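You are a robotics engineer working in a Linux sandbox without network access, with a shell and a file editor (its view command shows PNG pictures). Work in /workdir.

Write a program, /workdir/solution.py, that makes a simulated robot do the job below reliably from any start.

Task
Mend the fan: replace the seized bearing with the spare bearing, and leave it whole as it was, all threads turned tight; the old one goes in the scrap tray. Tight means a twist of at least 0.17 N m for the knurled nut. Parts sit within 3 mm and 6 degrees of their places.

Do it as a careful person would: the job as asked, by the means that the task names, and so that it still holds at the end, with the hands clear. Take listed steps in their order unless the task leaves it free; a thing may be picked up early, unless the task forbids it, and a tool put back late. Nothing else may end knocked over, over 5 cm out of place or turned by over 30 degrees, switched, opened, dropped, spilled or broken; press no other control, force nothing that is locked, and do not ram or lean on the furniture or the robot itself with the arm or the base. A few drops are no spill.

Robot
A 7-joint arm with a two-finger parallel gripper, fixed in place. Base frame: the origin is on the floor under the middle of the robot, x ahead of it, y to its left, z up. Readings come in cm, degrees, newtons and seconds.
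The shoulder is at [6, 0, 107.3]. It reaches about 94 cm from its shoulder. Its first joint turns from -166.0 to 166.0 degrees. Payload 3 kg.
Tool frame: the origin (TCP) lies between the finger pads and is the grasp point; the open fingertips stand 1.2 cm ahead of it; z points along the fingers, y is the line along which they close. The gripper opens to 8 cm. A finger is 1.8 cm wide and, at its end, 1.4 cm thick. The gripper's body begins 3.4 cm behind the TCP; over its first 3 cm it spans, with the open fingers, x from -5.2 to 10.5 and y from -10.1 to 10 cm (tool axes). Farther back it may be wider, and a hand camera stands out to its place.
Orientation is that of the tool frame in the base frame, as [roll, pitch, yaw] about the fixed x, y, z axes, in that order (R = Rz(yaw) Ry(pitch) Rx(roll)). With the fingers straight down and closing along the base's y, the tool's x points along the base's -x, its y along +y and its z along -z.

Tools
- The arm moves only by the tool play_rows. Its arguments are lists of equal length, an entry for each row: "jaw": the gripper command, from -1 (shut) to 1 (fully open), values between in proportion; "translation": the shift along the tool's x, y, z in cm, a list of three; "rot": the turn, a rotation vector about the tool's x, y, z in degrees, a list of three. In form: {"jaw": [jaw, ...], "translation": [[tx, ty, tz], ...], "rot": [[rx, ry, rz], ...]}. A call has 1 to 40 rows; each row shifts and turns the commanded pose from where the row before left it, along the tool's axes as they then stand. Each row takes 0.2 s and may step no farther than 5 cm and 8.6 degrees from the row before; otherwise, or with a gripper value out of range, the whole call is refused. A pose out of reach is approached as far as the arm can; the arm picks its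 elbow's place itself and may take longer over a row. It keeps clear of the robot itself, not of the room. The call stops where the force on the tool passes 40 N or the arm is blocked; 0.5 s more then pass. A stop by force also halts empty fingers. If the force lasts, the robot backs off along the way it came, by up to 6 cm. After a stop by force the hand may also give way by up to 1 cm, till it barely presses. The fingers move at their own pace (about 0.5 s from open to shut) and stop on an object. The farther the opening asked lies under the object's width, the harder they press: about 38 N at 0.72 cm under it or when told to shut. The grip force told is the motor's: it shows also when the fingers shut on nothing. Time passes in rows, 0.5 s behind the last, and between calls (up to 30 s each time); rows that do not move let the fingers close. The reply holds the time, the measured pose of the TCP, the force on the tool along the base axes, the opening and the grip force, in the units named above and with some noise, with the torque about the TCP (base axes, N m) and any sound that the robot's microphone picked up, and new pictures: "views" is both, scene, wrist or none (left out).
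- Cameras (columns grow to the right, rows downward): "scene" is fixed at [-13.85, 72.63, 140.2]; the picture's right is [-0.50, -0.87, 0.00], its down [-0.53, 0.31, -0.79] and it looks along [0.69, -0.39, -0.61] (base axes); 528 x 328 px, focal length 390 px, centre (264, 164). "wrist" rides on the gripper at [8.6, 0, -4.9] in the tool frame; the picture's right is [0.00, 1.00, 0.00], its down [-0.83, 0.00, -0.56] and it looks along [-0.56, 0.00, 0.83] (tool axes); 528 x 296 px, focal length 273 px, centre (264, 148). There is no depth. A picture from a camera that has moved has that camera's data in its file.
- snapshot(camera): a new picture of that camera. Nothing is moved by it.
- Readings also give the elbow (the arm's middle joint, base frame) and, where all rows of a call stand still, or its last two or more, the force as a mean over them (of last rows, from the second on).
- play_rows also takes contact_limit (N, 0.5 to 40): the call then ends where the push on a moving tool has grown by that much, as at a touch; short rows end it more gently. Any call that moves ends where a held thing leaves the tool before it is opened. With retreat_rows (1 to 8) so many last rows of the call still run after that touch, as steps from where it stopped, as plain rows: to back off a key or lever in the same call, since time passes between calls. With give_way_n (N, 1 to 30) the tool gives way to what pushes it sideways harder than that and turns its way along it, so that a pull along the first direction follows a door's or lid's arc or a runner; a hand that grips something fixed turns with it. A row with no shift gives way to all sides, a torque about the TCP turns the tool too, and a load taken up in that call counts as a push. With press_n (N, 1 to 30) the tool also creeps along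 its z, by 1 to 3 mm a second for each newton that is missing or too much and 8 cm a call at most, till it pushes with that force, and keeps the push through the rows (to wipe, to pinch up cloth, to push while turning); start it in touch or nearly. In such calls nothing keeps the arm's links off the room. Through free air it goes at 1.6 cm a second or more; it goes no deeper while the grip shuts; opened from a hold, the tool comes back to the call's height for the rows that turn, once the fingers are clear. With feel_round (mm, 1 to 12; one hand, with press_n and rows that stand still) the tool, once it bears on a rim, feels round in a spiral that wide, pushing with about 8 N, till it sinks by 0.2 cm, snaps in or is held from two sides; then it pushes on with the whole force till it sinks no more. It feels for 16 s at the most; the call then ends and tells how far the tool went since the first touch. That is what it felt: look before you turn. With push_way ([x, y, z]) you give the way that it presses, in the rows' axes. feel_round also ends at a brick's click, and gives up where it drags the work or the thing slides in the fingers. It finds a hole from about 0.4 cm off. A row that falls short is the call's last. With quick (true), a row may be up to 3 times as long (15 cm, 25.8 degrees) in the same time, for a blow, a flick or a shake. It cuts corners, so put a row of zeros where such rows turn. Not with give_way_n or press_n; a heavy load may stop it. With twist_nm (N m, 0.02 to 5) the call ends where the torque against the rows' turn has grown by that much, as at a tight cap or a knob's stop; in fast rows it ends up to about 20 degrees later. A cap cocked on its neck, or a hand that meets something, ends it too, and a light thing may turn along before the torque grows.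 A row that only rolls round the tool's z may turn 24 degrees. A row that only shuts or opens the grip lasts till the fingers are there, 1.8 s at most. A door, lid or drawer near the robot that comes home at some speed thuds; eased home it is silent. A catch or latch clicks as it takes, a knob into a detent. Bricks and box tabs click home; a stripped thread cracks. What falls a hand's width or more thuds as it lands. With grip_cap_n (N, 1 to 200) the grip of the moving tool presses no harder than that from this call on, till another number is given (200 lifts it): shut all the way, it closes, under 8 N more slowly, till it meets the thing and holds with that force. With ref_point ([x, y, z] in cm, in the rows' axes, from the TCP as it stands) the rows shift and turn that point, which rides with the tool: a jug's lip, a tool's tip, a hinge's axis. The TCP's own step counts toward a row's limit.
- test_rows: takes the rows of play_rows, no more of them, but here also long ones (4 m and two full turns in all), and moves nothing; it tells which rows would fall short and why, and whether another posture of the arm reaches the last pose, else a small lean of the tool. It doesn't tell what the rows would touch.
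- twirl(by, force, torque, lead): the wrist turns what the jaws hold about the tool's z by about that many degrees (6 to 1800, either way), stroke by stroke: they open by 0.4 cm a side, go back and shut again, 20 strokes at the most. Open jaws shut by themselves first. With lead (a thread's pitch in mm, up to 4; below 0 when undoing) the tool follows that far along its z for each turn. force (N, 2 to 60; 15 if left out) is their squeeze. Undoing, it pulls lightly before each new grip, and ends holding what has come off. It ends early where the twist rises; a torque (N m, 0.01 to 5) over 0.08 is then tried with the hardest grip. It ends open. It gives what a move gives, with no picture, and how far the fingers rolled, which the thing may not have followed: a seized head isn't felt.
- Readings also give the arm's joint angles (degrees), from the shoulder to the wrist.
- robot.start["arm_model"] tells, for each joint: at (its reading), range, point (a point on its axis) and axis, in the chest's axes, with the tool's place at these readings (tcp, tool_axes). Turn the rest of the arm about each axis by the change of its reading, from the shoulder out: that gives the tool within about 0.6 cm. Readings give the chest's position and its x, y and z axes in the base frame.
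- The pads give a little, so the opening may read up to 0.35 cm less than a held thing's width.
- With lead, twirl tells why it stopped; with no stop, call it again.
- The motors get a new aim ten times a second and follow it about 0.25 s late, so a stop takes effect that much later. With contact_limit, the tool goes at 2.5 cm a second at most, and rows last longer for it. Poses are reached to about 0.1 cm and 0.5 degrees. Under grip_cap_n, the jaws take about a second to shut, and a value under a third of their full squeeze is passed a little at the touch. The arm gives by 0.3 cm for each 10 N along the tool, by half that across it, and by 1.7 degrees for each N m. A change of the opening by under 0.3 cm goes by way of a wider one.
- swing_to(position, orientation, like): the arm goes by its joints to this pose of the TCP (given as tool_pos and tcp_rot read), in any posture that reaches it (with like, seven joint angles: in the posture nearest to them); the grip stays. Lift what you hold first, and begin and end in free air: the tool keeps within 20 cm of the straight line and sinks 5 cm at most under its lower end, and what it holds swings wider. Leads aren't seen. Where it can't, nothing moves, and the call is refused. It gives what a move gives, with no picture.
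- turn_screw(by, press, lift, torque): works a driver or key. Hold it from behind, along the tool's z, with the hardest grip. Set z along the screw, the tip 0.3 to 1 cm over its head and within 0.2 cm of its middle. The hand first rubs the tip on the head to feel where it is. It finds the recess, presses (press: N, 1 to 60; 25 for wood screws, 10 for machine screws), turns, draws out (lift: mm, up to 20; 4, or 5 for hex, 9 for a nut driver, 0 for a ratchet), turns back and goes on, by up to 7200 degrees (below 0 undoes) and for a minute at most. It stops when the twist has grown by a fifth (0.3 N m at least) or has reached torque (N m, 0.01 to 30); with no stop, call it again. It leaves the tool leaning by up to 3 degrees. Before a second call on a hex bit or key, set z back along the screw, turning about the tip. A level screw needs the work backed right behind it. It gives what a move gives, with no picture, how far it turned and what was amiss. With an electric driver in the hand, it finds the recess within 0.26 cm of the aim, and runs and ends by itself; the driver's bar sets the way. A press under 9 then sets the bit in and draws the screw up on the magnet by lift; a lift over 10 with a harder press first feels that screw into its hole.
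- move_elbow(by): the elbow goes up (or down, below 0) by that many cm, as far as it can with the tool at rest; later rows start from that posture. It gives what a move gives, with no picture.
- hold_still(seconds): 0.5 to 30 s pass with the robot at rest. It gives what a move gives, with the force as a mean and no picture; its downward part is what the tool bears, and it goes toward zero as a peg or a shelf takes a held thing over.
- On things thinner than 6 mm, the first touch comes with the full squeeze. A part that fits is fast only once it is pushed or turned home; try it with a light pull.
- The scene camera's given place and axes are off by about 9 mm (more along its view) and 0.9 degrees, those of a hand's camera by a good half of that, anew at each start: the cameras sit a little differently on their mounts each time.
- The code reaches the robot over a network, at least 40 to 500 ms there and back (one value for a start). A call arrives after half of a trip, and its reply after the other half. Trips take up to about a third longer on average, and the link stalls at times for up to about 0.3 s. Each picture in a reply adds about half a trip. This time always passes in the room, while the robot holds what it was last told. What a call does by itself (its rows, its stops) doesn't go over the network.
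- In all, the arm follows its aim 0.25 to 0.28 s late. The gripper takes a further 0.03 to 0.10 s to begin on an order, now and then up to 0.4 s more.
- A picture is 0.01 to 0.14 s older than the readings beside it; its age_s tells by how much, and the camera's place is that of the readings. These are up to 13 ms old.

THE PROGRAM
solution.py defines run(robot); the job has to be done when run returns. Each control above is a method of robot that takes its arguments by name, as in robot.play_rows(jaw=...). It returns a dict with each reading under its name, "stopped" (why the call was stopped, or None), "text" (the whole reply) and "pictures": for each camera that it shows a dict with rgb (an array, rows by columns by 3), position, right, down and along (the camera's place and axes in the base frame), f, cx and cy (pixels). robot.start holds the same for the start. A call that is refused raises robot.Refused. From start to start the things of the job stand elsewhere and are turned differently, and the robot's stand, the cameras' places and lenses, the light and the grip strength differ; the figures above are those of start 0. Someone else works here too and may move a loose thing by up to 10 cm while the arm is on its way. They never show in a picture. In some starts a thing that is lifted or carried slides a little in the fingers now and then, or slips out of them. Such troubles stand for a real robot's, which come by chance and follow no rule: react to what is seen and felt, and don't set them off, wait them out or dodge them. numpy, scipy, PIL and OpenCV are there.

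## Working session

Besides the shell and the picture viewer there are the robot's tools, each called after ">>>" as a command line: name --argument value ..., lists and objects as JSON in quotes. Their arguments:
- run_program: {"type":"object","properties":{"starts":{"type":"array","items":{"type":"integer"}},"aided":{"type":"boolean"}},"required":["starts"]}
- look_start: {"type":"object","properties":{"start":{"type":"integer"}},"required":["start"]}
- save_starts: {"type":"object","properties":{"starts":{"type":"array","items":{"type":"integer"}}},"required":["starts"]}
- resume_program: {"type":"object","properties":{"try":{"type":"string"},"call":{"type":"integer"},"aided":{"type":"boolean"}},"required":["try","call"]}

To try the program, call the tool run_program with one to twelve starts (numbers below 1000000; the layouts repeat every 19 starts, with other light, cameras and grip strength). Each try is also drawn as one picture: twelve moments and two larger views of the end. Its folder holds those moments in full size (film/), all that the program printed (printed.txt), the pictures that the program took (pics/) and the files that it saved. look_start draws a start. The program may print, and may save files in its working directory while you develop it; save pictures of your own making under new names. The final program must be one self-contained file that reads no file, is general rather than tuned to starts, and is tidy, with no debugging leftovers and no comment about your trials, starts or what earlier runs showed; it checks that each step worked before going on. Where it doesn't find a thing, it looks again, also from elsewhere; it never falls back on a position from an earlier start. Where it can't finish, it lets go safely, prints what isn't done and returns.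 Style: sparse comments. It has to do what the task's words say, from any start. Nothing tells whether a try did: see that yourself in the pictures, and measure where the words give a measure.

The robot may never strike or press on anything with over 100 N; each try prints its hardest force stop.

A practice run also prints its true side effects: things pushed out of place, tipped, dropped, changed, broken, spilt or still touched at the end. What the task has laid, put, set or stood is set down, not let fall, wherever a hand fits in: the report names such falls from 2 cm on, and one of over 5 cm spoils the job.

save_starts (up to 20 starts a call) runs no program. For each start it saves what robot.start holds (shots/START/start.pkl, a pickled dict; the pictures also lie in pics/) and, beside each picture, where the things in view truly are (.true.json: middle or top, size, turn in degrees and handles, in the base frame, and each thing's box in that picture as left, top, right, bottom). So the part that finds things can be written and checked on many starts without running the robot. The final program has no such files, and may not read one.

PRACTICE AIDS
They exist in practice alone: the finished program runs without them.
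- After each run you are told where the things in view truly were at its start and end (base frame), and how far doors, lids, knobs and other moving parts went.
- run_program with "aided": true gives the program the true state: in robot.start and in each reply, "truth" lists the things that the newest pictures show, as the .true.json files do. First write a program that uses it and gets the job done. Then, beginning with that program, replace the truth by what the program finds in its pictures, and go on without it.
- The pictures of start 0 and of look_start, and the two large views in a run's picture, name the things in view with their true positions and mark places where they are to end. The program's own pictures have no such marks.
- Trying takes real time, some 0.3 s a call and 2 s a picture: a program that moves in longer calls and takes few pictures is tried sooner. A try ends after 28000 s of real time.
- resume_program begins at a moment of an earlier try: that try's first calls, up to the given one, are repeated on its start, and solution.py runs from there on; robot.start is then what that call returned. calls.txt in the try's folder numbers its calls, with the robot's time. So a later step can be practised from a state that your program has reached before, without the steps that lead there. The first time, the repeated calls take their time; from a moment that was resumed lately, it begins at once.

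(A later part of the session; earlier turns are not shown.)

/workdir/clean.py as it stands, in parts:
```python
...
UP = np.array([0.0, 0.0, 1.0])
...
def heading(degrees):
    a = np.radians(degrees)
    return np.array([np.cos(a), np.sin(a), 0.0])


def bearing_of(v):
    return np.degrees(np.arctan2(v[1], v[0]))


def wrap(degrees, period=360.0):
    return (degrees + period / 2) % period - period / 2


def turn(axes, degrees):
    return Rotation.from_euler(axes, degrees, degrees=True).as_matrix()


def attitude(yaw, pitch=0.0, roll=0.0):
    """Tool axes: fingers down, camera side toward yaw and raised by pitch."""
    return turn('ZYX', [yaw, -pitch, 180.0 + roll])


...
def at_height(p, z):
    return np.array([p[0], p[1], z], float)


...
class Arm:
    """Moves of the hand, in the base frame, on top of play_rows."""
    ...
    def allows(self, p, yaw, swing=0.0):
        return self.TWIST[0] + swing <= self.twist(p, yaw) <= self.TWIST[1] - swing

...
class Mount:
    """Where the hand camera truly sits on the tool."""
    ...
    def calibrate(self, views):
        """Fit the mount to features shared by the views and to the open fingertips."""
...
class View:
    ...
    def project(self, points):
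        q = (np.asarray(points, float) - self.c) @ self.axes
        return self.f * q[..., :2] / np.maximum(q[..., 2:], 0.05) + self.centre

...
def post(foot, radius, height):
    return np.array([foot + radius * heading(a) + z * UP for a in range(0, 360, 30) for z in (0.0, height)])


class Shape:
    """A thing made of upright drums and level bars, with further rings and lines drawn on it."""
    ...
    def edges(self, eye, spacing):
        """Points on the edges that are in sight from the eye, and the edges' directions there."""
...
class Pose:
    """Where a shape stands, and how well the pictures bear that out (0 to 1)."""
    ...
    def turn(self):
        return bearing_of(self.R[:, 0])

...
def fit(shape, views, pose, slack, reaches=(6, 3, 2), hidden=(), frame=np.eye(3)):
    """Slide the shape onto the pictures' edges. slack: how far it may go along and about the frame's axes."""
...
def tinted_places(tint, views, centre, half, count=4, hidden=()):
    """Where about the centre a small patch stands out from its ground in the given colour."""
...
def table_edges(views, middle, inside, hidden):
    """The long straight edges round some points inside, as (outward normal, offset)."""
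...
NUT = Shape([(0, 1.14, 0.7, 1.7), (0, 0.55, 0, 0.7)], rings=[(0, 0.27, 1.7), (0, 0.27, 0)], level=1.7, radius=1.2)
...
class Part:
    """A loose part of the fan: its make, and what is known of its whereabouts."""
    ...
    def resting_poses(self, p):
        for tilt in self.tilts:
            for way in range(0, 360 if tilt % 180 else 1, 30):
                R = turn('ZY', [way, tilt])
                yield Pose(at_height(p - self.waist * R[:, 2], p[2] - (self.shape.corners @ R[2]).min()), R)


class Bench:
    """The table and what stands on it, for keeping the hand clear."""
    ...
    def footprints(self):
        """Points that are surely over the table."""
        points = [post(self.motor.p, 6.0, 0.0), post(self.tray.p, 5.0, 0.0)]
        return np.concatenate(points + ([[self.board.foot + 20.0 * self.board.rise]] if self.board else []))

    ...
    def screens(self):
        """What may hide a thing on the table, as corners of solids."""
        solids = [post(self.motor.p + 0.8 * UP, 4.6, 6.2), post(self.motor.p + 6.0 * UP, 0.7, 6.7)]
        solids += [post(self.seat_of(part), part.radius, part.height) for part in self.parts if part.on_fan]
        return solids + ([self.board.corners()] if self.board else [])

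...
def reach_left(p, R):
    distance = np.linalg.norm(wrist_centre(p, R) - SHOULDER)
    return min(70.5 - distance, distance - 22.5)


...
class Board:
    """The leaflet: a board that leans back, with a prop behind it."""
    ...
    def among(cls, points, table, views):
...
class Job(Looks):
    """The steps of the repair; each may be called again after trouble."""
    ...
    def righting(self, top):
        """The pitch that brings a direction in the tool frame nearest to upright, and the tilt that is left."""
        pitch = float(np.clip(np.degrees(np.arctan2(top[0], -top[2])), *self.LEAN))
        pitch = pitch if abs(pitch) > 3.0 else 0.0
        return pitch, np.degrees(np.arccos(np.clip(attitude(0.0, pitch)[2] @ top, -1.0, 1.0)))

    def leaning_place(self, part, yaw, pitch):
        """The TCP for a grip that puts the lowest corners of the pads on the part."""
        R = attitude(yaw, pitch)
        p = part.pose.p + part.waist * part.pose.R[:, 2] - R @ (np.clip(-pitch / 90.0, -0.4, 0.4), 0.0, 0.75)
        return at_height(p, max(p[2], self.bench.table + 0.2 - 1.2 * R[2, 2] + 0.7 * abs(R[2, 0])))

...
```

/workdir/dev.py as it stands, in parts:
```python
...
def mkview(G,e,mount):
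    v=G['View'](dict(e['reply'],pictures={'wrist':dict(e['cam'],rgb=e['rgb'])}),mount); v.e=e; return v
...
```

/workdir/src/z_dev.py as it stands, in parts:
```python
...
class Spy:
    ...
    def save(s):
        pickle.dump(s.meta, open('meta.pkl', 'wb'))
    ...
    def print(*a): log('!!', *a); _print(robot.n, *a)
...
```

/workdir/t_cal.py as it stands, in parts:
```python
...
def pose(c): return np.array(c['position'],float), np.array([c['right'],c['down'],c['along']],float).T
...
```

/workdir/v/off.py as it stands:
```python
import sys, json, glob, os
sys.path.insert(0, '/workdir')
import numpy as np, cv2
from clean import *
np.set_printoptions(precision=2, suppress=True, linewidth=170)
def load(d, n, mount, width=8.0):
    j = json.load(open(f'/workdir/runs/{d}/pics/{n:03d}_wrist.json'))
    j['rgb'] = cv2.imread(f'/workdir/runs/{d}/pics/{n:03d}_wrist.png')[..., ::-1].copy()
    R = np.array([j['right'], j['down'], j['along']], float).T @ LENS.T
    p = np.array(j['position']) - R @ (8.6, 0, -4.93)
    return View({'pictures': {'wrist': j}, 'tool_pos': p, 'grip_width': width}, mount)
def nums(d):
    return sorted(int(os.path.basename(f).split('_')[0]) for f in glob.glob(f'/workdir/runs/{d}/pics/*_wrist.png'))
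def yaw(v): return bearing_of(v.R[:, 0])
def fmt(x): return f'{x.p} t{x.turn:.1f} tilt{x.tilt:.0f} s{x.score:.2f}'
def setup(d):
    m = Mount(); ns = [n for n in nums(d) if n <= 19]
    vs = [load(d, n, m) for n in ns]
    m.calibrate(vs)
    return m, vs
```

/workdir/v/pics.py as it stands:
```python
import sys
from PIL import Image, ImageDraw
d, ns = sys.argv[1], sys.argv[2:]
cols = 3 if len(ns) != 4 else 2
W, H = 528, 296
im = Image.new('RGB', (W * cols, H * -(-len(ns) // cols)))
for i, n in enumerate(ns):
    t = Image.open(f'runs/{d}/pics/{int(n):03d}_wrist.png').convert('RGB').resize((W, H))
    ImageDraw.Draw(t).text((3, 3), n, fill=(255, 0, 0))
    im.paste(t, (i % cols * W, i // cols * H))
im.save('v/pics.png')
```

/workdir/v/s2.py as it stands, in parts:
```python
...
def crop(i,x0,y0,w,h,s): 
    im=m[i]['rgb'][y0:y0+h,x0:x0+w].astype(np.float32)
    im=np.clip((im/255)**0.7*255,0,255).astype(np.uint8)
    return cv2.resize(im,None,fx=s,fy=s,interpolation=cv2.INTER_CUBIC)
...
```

View /workdir/v/endsheet.png

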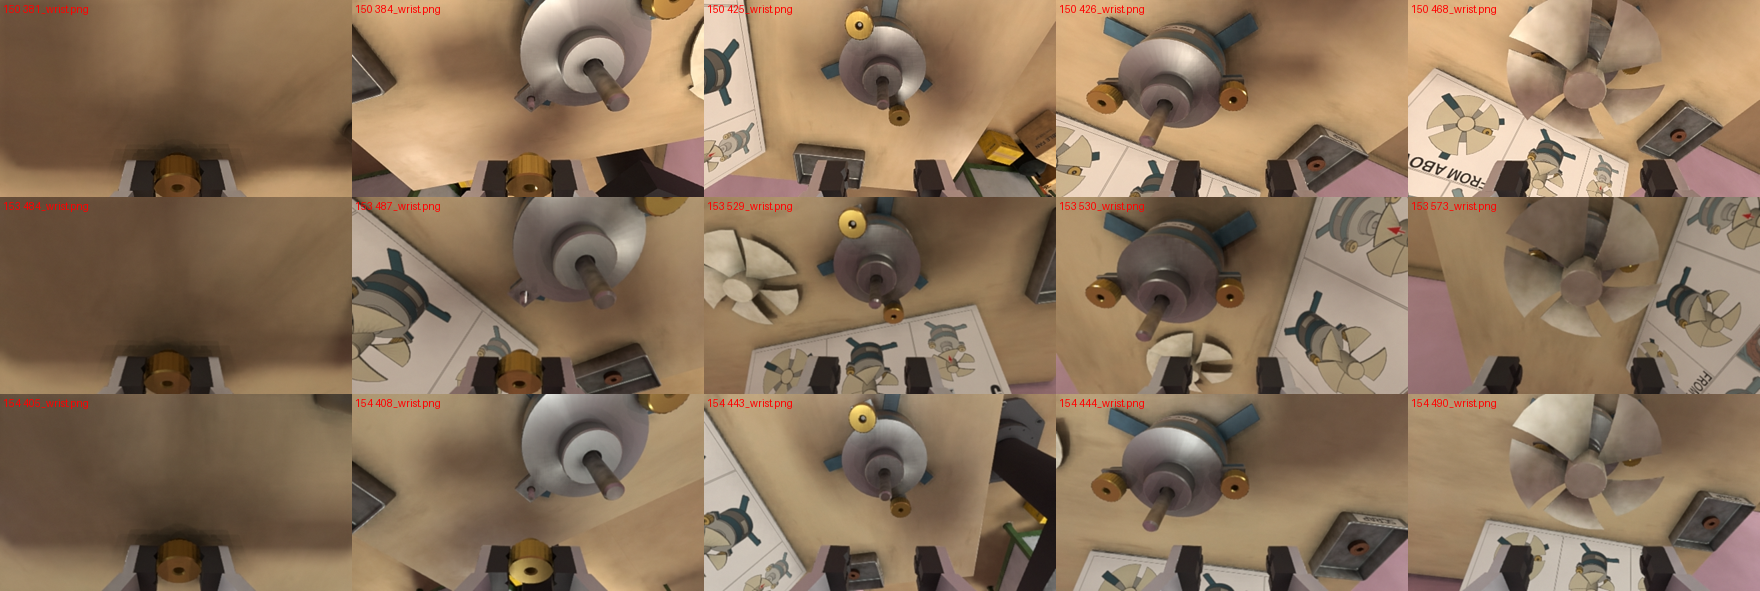

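```bash
cd /workdir && cat > /tmp/a.py <<'EOF'
import sys,time; sys.path.insert(0,'/workdir/v')
from off import *
from PIL import Image, ImageDraw
d='039_start146'
m,vs=setup(d)
nut=Part('nut',1)
pairs=[(402,403),(429,430),(455,456),(480,481),(508,509),(534,535)]
im=Image.new('RGB',(6*240,480))
for i,pr in enumerate(pairs):
    views=[load(d,n,m,3.5) for n in pr]
    c=at_height(views[0].p-2*heading(yaw(views[0])),74.0)
    g=tinted_places(nut.tint,views,c,3.0)[0]
    r=sorted((fit(NUT,views,pose,(0.5,0.5,0.15,0,0,15*(0<pose.tilt<179)),(10,5,3,2)) for pose in nut.resting_poses(g.p)),key=lambda x:-x.score)
    print(pr,[fmt(x) for x in r[:3]], r[0].R[:,2])
    for j,v in enumerate(views):
        u,w=v.project(g.p+UP).astype(int)
        im.paste(Image.fromarray(v.rgb[max(w-40,0):w+40,u-40:u+40]).resize((240,240),Image.BICUBIC),(i*240,j*240))
im.save('/workdir/v/pics.png')
print([n for n in nums(d) if 300<n<400])
EOF
python3 /tmp/a.py
```

```text
(402, 403) ['[66.75 30.83 75.1 ] t-117.7 tilt90 s0.40', '[66.76 30.82 75.11] t-113.3 tilt90 s0.39', '[65.08 29.1  75.08] t49.8 tilt90 s0.34'] [-0.69 -0.72  0.  ]
(429, 430) ['[65.61 33.79 74.45] t141.0 tilt50 s0.46', '[65.64 33.81 74.46] t142.7 tilt50 s0.44', '[64.16 34.84 74.45] t-31.9 tilt50 s0.33'] [-0.6   0.48  0.64]
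(455, 456) ['[65.12 34.15 74.4 ] t137.2 tilt50 s0.44', '[65.14 34.17 74.41] t139.0 tilt50 s0.44', '[64.47 34.76 74.  ] t0.0 tilt0 s0.32'] [-0.56  0.52  0.64]
(480, 481) ['[65.48 33.82 74.44] t140.6 tilt50 s0.45', '[65.45 33.8  74.43] t138.6 tilt50 s0.45', '[65.49 33.84 74.43] t141.9 tilt50 s0.42'] [-0.59  0.49  0.64]
(508, 509) ['[65.4  34.06 74.38] t135.9 tilt50 s0.47', '[65.42 34.07 74.4 ] t136.8 tilt50 s0.46', '[63.88 35.09 74.37] t-24.1 tilt50 s0.30'] [-0.55  0.53  0.64]
(534, 535) ['[65.22 34.27 73.97] t0.0 tilt0 s0.75', '[64.33 34.02 74.45] t15.0 tilt50 s0.48', '[64.37 34.61 74.45] t-20.8 tilt50 s0.48'] [0. 0. 1.]
[305, 308, 317, 318, 321, 328, 331, 332, 333, 334, 335, 338, 344, 347, 365, 366, 368, 369, 370, 371, 372, 373, 374, 398, 399]
```

View /workdir/v/pics.png

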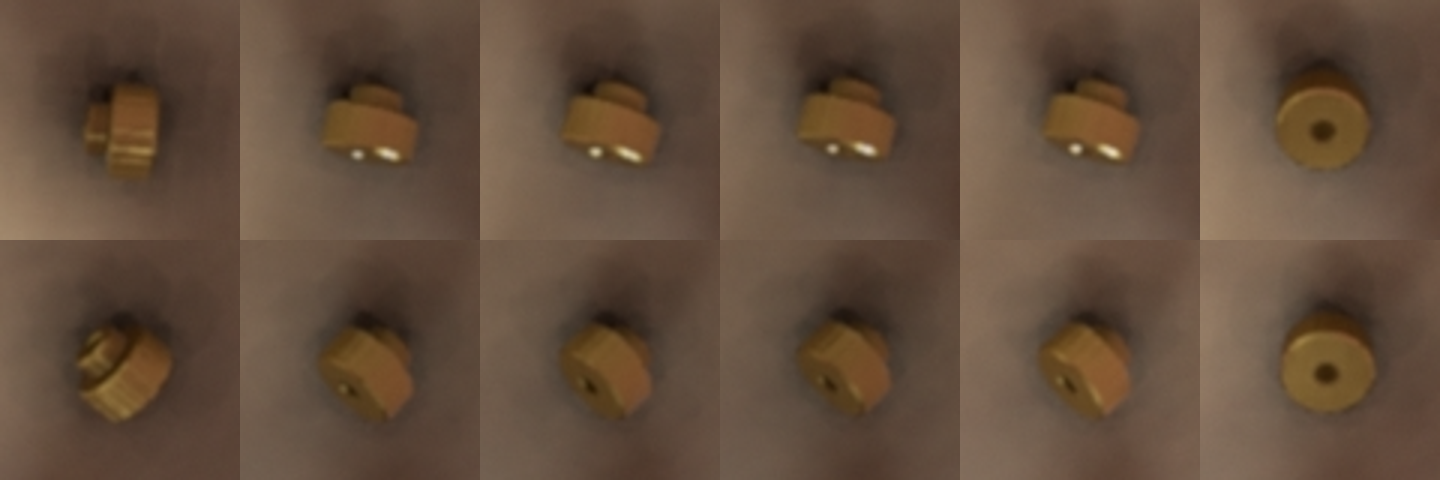

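```bash
cd /workdir && cat > /tmp/a.py <<'EOF'
import sys,time; sys.path.insert(0,'/workdir/v')
from off import *
d='039_start146'
m,vs=setup(d)
points=m.calibrate(vs)
job=Job.__new__(Job); job.arm=Arm.__new__(Arm)
parts=[Part('impeller'),Part('end shield'),Part('nut',1),Part('nut',-1),Part('seized bearing'),Part('spare bearing')]
job.bench=b=Bench(parts); b.table=74.0; b.motor=Pose([51.6,29.6,74],-7.0); b.tray=Pose([39.6,60.8,74],-45.0)
parts[0].place='table'; parts[0].pose=Pose([35.2,40.2,74]); parts[3].place='table'; parts[3].pose=Pose([65,20.7,74]); parts[4].place='tray'
b.board=Board.among(points,74.0,vs[-15:])
hidden = b.screens() + [post(b.motor.p, 9.3, 0.3), post(b.tray.p, 8.2, 2.5)]
b.edges=table_edges(vs[-15:],b.motor.p,b.footprints(),hidden)
print(b.board.foot,b.board.normal,b.edges)
part=parts[2]; part.place='table'
for P,way in (([65.6,33.8,74.45],141),([65.12,34.15,74.4],137),([65.4,34.06,74.38],136)):
    part.pose=Pose(P,turn('ZY',[way,50])); top=part.pose.R[:,2]
    rated=[]
    for yaw, pitch in itertools.product(bearing_of(top) + np.arange(0.0, 360.0, 10.0), np.arange(-28.0, 49.0, 9.5)):
        p, R = job.leaning_place(part, yaw, pitch), attitude(yaw, pitch)
        room = b.room(p, yaw, pitch, part.opening, part)
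        if room > -0.5 and job.arm.allows(p, yaw) and reach_left(p, R) > 0.0:
            awkward = job.righting(top @ R)[1] / 8.0 + 20.0 * abs(top @ R[:, 1]) + abs(pitch - 10.0) / 40.0
            cramped = 9.0 * (room < 0.15) - 2.0 * min(room, 1.5) - 0.2 * min(reach_left(p, R), 3.0)
            rated.append((awkward + cramped, wrap(yaw), pitch, room, reach_left(p,R), *job.righting(top@R)))
    print(np.array(sorted(rated)[:4]))
for yaw in (141,-39):
  for pitch in np.arange(-28.0, 49.0, 9.5):
    p, R = job.leaning_place(part, yaw, pitch), attitude(yaw, pitch)
    print(yaw,pitch,np.array([b.room(p, yaw, pitch, part.opening, part),job.arm.allows(p,yaw),reach_left(p,R),*job.righting(top@R)]))
EOF
python3 /tmp/a.py
```

```text
[66.56 47.45 74.  ] [-0.64 -0.58  0.5 ] [(array([-0.71, -0.71]), np.float64(-44.41707063234767)), (array([-0.71,  0.71]), np.float64(22.443650813895957)), (array([ 0.71, -0.71]), np.float64(68.55634918610403))]
[[  2.77 141.    29.     0.49   5.67  48.    31.  ]
 [  3.26 141.    38.5    0.96   3.79  48.    40.5 ]
 [  4.56 151.    29.     0.95   4.15  48.    31.42]
 [  4.68 151.    19.5    0.21   6.33  48.    22.35]]
[[  4.66 147.    29.     0.9    4.98  48.    31.42]
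 [  4.66 147.    19.5    0.21   6.95  48.    22.35]
 [  5.03 137.    48.     0.78   3.01  48.    50.  ]
 [  6.35 147.    38.5    0.77   2.84  48.    40.67]]
[[  4.38 146.    29.     1.04   4.89  48.    31.42]
 [  4.4  146.    19.5    0.35   6.83  48.    22.35]
 [  4.84 136.    38.5    0.17   4.84  48.    40.5 ]
 [  5.21 136.    48.     0.69   3.02  48.    50.  ]]
141 -28.0 [-2.84  1.   12.14 21.89  3.83]
141 -18.5 [-2.53  1.   11.73 31.39  3.83]
141 -9.0 [-2.14  1.   11.04 40.89  3.83]
141 0.5 [-1.66  1.   10.06 48.    4.51]
141 10.0 [-1.1   1.    8.83 48.   12.48]
141 19.5 [-0.46  1.    7.35 48.   21.72]
141 29.0 [ 0.23  1.    5.67 48.   31.11]
141 38.5 [ 0.83  1.    3.8  48.   40.54]
141 48.0 [ 0.42  1.    1.76 48.   50.  ]
-39 -28.0 [  0.16   1.     5.86 -28.    50.  ]
-39 -18.5 [ -0.53   1.     7.52 -28.    40.54]
-39 -9.0 [ -1.16   1.     8.97 -28.    31.11]
-39 0.5 [ -1.72   1.    10.18 -28.    21.72]
-39 10.0 [ -2.19   1.    11.13 -28.    12.48]
-39 19.5 [ -2.57   1.    11.79 -28.     4.51]
-39 29.0 [ -2.86   1.    12.16 -20.89   3.83]
-39 38.5 [ -3.08   1.    12.23 -11.39   3.83]
-39 48.0 [-4.24  1.   11.96  0.    4.27]
```

```bash
cd /workdir && python3 v/pics.py 039_start146 321 328 334 338 344 347; awk '$1>=300 && $1<=335 {printf "%s:%s ", $1, $2}' runs/039_start146/calls.txt
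```

```text
300:730.8 301:733.6 302:734.5 303:737.6 304:738.8 305:741.6 306:742.9 307:743.7 308:744.6 309:745.5 310:746.3 311:747.2 312:748.1 313:761.3 314:762.6 315:765.0 316:765.9 317:771.2 318:774.2 319:775.7 320:778.4 321:781.3 322:784.8 323:789.2 324:793.6 325:796.2 326:799.4 327:801.0 328:802.2 329:802.3 330:808.8 331:810.3 332:811.1 333:812.0 334:814.0 335:816.8 
```

View /workdir/v/pics.png

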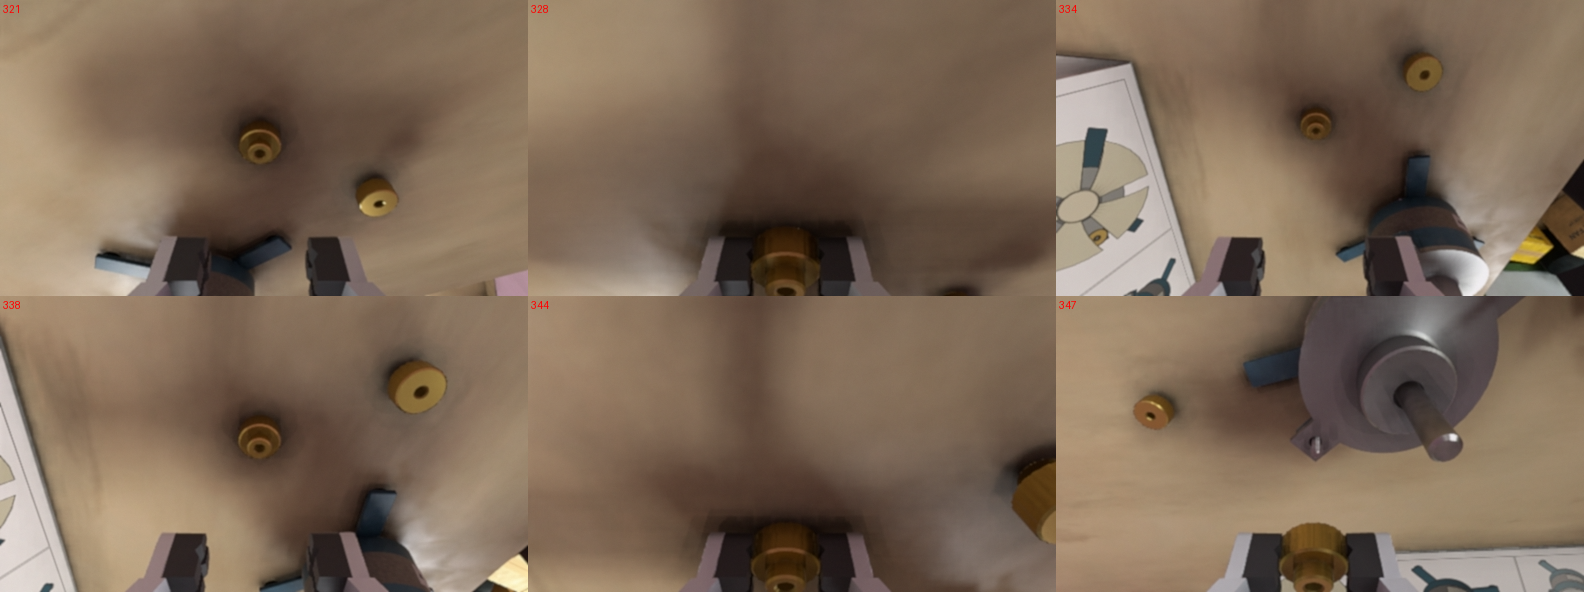

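```bash
cd /workdir && cat > /tmp/a.py <<'EOF'
import sys,time; sys.path.insert(0,'/workdir/v')
from off import *
from PIL import Image, ImageDraw
d='039_start146'
m,vs=setup(d)
for n in nums(d):
    if 50<n<120 or 315<n<350:
        v=load(d,n,m); print(n,v.p,round(yaw(v)), end=' | ')
print()
EOF
python3 /tmp/a.py
```

```text
114 [ 64.38  28.43 102.04] 1 | 115 [ 64.59  28.15 102.06] -119 | 117 [ 64.45  28.3  101.97] 121 | 118 [68.17 27.59 88.2 ] -43 | 119 [68.69 28.84 88.27] -3 | 317 [51.49 29.79 93.11] -166 | 318 [51.45 29.75 93.09] -96 | 321 [66.88 28.9  82.72] 15 | 328 [66.85 28.88 75.33] 15 | 331 [ 66.82  28.8  101.93] 0 | 332 [ 66.88  28.97 101.95] -120 | 333 [ 66.91  28.77 101.89] 120 | 334 [68.14 27.62 88.1 ] -43 | 335 [68.65 28.85 88.29] -3 | 338 [66.79 28.84 82.73] -35 | 344 [66.93 28.78 75.41] -35 | 347 [56.87 29.29 88.02] -141 | 
```

```bash
cd /workdir && cat > /tmp/a.py <<'EOF'
import sys,time; sys.path.insert(0,'/workdir/v')
from off import *
from PIL import Image, ImageDraw
d='039_start146'
m,vs=setup(d)
nut=Part('nut',1)
pairs=[(118,119),(334,335),(321,),(338,)]
im=Image.new('RGB',(6*280,560))
k=0
for i,pr in enumerate(pairs):
    views=[load(d,n,m,3.5) for n in pr]
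    c=np.array([66.85,28.85,74.0])
    g=tinted_places(nut.tint,views,c,3.0)[0]
    r=sorted((fit(NUT,views,pose,(0.5,0.5,0.15,0,0,15*(0<pose.tilt<179)),(10,5,3,2)) for pose in nut.resting_poses(g.p)),key=lambda x:-x.score)
    print(pr,g.p,[fmt(x) for x in r[:2]],[fmt(x) for x in r if x.tilt>170 or x.tilt<5])
    for z in (74,73.9,74.1):
        inv=fit(NUT,views,Pose(at_height(c,z+1.7),turn('Y',180)),(0.5,0.5,0.15,0,0,0),(4,3,2)); print('   inv',fmt(inv))
    up=[x for x in r if x.tilt<5][0]
    for j,v in enumerate(views):
        u,w=v.project(g.p+UP).astype(int)
        for row,pose in enumerate((up,inv)):
            t=Image.fromarray(v.rgb[w-35:w+35,u-35:u+35]).resize((280,280),Image.BICUBIC)
            pts,_=NUT.edges((v.c-pose.p)@pose.R,0.1); uv=(v.project(pts@pose.R.T+pose.p)-(u-35,w-35)+0.5)*4
            dr=ImageDraw.Draw(t)
            for a,b in uv: dr.point((a,b),fill=(0,255,255))
            im.paste(t,(k*280,row*280))
        k+=1
im.save('/workdir/v/pics.png')
EOF
python3 /tmp/a.py
```

```text
(118, 119) [66.85 28.85 74.  ] ['[66.86 28.81 73.59] t0.0 tilt0 s0.56', '[66.74 28.86 75.71] t180.0 tilt180 s0.52'] ['[66.86 28.81 73.59] t0.0 tilt0 s0.56', '[66.74 28.86 75.71] t180.0 tilt180 s0.52']
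   inv [66.75 28.86 75.73] t180.0 tilt180 s0.52
   inv [66.73 28.86 75.7 ] t180.0 tilt180 s0.51
   inv [66.76 28.85 75.76] t180.0 tilt180 s0.51
(334, 335) [66.85 28.85 74.  ] ['[66.87 28.81 73.59] t0.0 tilt0 s0.58', '[66.76 28.84 75.74] t180.0 tilt180 s0.51'] ['[66.87 28.81 73.59] t0.0 tilt0 s0.58', '[66.76 28.84 75.74] t180.0 tilt180 s0.51']
   inv [66.76 28.84 75.75] t180.0 tilt180 s0.51
   inv [66.74 28.85 75.71] t180.0 tilt180 s0.52
   inv [66.77 28.84 75.78] t180.0 tilt180 s0.51
(321,) [67.15 28.85 74.  ] ['[67.02 28.92 73.74] t0.0 tilt0 s0.58', '[66.81 28.86 75.8 ] t180.0 tilt180 s0.55'] ['[67.02 28.92 73.74] t0.0 tilt0 s0.58', '[66.81 28.86 75.8 ] t180.0 tilt180 s0.55']
   inv [66.8  28.86 75.79] t180.0 tilt180 s0.55
   inv [66.78 28.85 75.75] t180.0 tilt180 s0.55
   inv [66.83 28.87 75.83] t180.0 tilt180 s0.55
(338,) [66.85 28.85 74.  ] ['[66.94 28.71 73.73] t0.0 tilt0 s0.59', '[66.77 28.82 75.81] t180.0 tilt180 s0.53'] ['[66.94 28.71 73.73] t0.0 tilt0 s0.59', '[66.77 28.82 75.81] t180.0 tilt180 s0.53']
   inv [66.77 28.82 75.81] t180.0 tilt180 s0.54
   inv [66.74 28.84 75.76] t180.0 tilt180 s0.53
   inv [66.79 28.81 75.86] t180.0 tilt180 s0.54
```

View /workdir/v/pics.png

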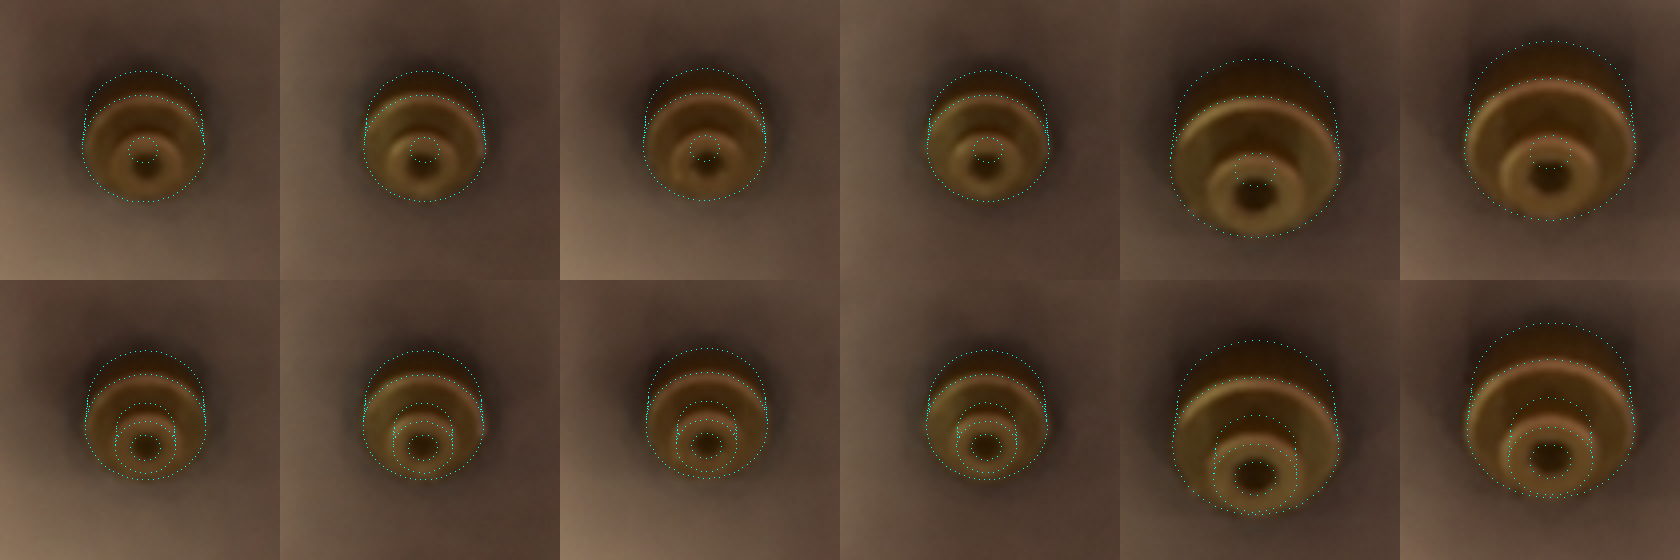

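```bash
cd /workdir && cat > /tmp/a.py <<'EOF'
import sys,time; sys.path.insert(0,'/workdir/v')
from off import *
d='039_start146'
m,vs=setup(d)
V=lambda ns,w=3.5:[load(d,n,m,w) for n in ns]
cases=[(V((118,119,334,335)),Pose([66.76,28.85,75.72],turn('Y',180))),(V((321,338)),Pose([66.78,28.85,75.72],turn('Y',180))),
 (V((402,403)),Pose([66.75,30.83,75.1],turn('ZY',[-134,90]))),(V((429,430)),Pose([65.61,33.79,74.45],turn('ZY',[141,50]))),(V((508,509)),Pose([65.4,34.06,74.38],turn('ZY',[136,50])))]
for r in (0.55,0.6,0.63,0.66,0.7):
  for h in (0.6,0.7,0.8):
    S=Shape([(0,1.14,h,1.7),(0,r,0,h)],rings=[(0,0.27,1.7),(0,0.27,0)],level=1.7,radius=1.2)
    print(r,h,np.array([fit(S,v,p,(0.3,0.3,0.1,0,0,15*(p.tilt<179)),(4,3,2)).score for v,p in cases]))
EOF
python3 /tmp/a.py; cat dev.py | head -40; ls runs | wc -l; ls runs/*/meta.pkl | wc -l
```

```text
0.55 0.6 [0.52 0.49 0.42 0.4  0.42]
0.55 0.7 [0.52 0.52 0.39 0.45 0.46]
0.55 0.8 [0.51 0.52 0.31 0.39 0.42]
0.6 0.6 [0.56 0.52 0.42 0.41 0.41]
0.6 0.7 [0.55 0.53 0.38 0.43 0.46]
0.6 0.8 [0.54 0.52 0.31 0.38 0.4 ]
0.63 0.6 [0.58 0.56 0.41 0.4  0.4 ]
0.63 0.7 [0.57 0.55 0.38 0.43 0.44]
0.63 0.8 [0.56 0.52 0.31 0.38 0.39]
0.66 0.6 [0.58 0.57 0.4  0.4  0.41]
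0.66 0.7 [0.58 0.57 0.38 0.42 0.43]
0.66 0.8 [0.58 0.52 0.31 0.37 0.39]
0.7 0.6 [0.59 0.54 0.38 0.39 0.41]
0.7 0.7 [0.6  0.54 0.37 0.42 0.42]
0.7 0.8 [0.59 0.52 0.31 0.37 0.4 ]
import pickle, numpy as np, cv2
np.set_printoptions(precision=2, suppress=True, linewidth=170)
def load(run):
    m=pickle.load(open(f'/workdir/runs/{run}/meta.pkl','rb'))
    for e in m: e['rgb']=cv2.imdecode(e['png'],1)
    return m
def sheet(imgs,out,cols=3,scale=1.0,labels=None):
    ims=[]
    for i,im in enumerate(imgs):
        im=np.ascontiguousarray(im)
        if im.ndim==2: im=cv2.cvtColor(im,cv2.COLOR_GRAY2RGB)
        if scale!=1: im=cv2.resize(im,None,fx=scale,fy=scale,interpolation=cv2.INTER_AREA if scale<1 else cv2.INTER_CUBIC)
        else: im=im.copy()
        cv2.putText(im,str(labels[i] if labels else i),(4,14),0,0.45,(255,255,0),1)
        ims.append(im)
    h=max(i.shape[0] for i in ims); w=max(i.shape[1] for i in ims)
    rows=(len(ims)+cols-1)//cols
    S=np.zeros((rows*h,cols*w,3),np.uint8)
    for i,im in enumerate(ims): S[i//cols*h:i//cols*h+im.shape[0],i%cols*w:i%cols*w+im.shape[1]]=im
    cv2.imwrite(out,S[:,:,::-1])
SURV=[f'019_start{s}' for s in range(10)]+[f'020_start{s}' for s in range(10,19)]
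import glob
def src(*names):
    return '\n'.join(open(f).read() for f in sorted(glob.glob('/workdir/src/[a-y]*.py')) if not names or f.split('/')[-1][0] in names)
def mkview(G,e,mount):
    v=G['View'](dict(e['reply'],pictures={'wrist':dict(e['cam'],rgb=e['rgb'])}),mount); v.e=e; return v
def truth(m,name,i=None):
    out=None
    for e in (m if i is None else m[:i+1]):
        for t in e['reply'].get('truth',[]):
            if t['name']==name and 'centre' in t: out=t
    return out
FULL=['022_start1']+[f'023_start{s}' for s in (38,40,41,43,46,49,51,52,54,56)]
def views(G,run):
    m=load(run); mt=G['Mount'](); mt.x=pickle.load(open(f'/workdir/runs/{run}/mount.pkl','rb'))
    return [mkview(G,e,mt) for e in m]
def tr(v,name,near=None):
    ts=[t for t in v.e['reply'].get('truth',[]) if t['name']==name and 'centre' in t]
    if near is not None: ts.sort(key=lambda t:np.hypot(t['centre'][0]-near[0],t['centre'][1]-near[1]))
    return ts[0] if ts else None
185
141
```

```bash
cd /workdir && cat > v/rest.py <<'EOF'
import sys,glob,pickle,os; sys.path.insert(0,'/workdir'); sys.path.insert(0,'/workdir/v')
import numpy as np, cv2
from off import *
import dev
cases=[]
for f in sorted(glob.glob('/workdir/runs/0[2-4]*/meta.pkl')):
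    run=f.split('/')[-2]
    if run<'028': continue
    m=pickle.load(open(f,'rb'))
    for i,(a,b) in enumerate(zip(m,m[1:])):
        if 'look_closer' in a.get('tag','') and 'look_closer' in b.get('tag','') and a.get('state') and (i==0 or 'look_closer' not in m[i-1]['tag']):
            lost=[k for k,p in enumerate(a['state']['parts']) if p['place']=='lost']
            mt=Mount(); mt.x=a['state']['mount']
            vs=[]
            for e in (a,b):
                e['rgb']=cv2.imdecode(e['png'],1); vs.append(dev.mkview(globals(),e,mt)); del vs[-1].e
            cases.append((run,i,lost,a['state']['table'],vs))
print(len(cases))
pickle.dump(cases,open('/tmp/cases.pkl','wb'))
import collections
print(collections.Counter(tuple(c[2]) for c in cases))
EOF
python3 v/rest.py
```

```text
89
Counter({(3,): 22, (2,): 22, (1,): 20, (0,): 13, (5,): 12})
```

```bash
cd /workdir && cat > /tmp/a.py <<'EOF'
import sys,pickle; sys.path.insert(0,'/workdir/v')
from off import *
from PIL import Image, ImageDraw
from multiprocessing import Pool
cases=[c for c in pickle.load(open('/tmp/cases.pkl','rb')) if c[2][0] in (2,3)]
d='039_start146'; m,vs=setup(d)
for pr in [(118,119),(334,335),(402,403),(429,430),(508,509),(534,535)]: cases.append((d,pr[0],[2],74.0,[load(d,n,m,3.5) for n in pr]))
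nut=Part('nut',1)
S=Shape([(0,1.14,0.7,1.7),(0,0.62,0,0.7)],rings=[(0,0.27,1.7),(0,0.27,0)],level=1.7,radius=1.2)
def one(c):
    run,i,_,table,views=c
    p=at_height(views[0].p-2*heading(yaw(views[0])),table)
    g=tinted_places(nut.tint,views,p,3.0)
    if not g: return None
    g=g[0]; out=[]
    for shape,sz in ((NUT,0.15),(S,0.03)):
        r=[(round(pose.tilt),fit(shape,views,pose,(0.5,0.5,sz,0,0,15*(0<pose.tilt<179)),(10,5,3,2)),pose) for pose in nut.resting_poses(g.p)]
        bs=[max((x for x in r if x[0]==t),key=lambda x:x[1].score) for t in (0,50,90,180)]
        out.append((np.array([b[1].score for b in bs]),max(bs,key=lambda b:b[1].score)))
    v=views[0]; u,w=v.project(g.p+UP).astype(int)
    return out,np.array(Image.fromarray(v.rgb).crop((u-35,w-35,u+35,w+35)).resize((140,140),Image.BICUBIC))
with Pool(8) as P: res=P.map(one,cases)
im=Image.new('RGB',(140*10,140*5)); 
for k,(c,r) in enumerate(zip(cases,res)):
    if r is None: print(k,'none'); continue
    (a,ba),(b,bb)=r[0]
    if ba[0]!=bb[0] or np.sort(b)[-1]-np.sort(b)[-2]<0.08: print(k,c[0],a,ba[0],round(ba[1].p[2]-ba[2].p[2],2),'|',b,bb[0],round(bb[1].p[2]-bb[2].p[2],2))
    t=Image.fromarray(r[1]); ImageDraw.Draw(t).text((2,2),f'{k}: {ba[0]} {a.max():.2f} / {bb[0]} {b.max():.2f}',fill=(0,255,255)); im.paste(t,(k%10*140,k//10*140))
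im.save('/workdir/v/pics.png')
EOF
nproc; OMP_NUM_THREADS=1 python3 /tmp/a.py
```

```text
2
3 030_start67 [0.58 0.42 0.27 0.57] 0 -0.55 | [0.34 0.32 0.23 0.59] 180 0.02
4 030_start67 [0.57 0.44 0.27 0.55] 0 -0.57 | [0.46 0.37 0.25 0.58] 180 0.01
11 031_start79 [0.24 0.23 0.19 0.24] 0 0.04 | [0.23 0.21 0.18 0.23] 180 -0.0
13 031_start79 [0.25 0.32 0.23 0.21] 50 -0.1 | [0.26 0.32 0.23 0.21] 50 -0.02
15 031_start79 [0.09 0.18 0.17 0.1 ] 50 0.16 | [0.07 0.16 0.19 0.11] 90 0.02
16 031_start79 [0.27 0.31 0.37 0.24] 90 0.04 | [0.27 0.31 0.37 0.23] 90 0.01
18 031_start79 [0.28 0.35 0.25 0.25] 50 -0.06 | [0.29 0.34 0.25 0.21] 50 -0.01
21 031_start79 [0.26 0.33 0.26 0.24] 50 0.0 | [0.26 0.33 0.25 0.21] 50 0.0
23 032_start71 [0.11 0.21 0.17 0.1 ] 50 -0.01 | [0.13 0.15 0.16 0.11] 90 0.0
24 032_start75 [0.27 0.37 0.27 0.29] 50 -0.16 | [0.29 0.35 0.25 0.28] 50 -0.0
37 036_start112 [0.58 0.42 0.28 0.57] 0 -0.5 | [0.41 0.34 0.27 0.59] 180 0.01
44 039_start146 [0.56 0.43 0.3  0.53] 0 -0.41 | [0.45 0.41 0.29 0.57] 180 0.0
45 039_start146 [0.59 0.45 0.29 0.51] 0 -0.41 | [0.45 0.41 0.29 0.57] 180 0.01
46 039_start146 [0.27 0.33 0.4  0.23] 90 -0.04 | [0.27 0.33 0.38 0.23] 90 0.0
```

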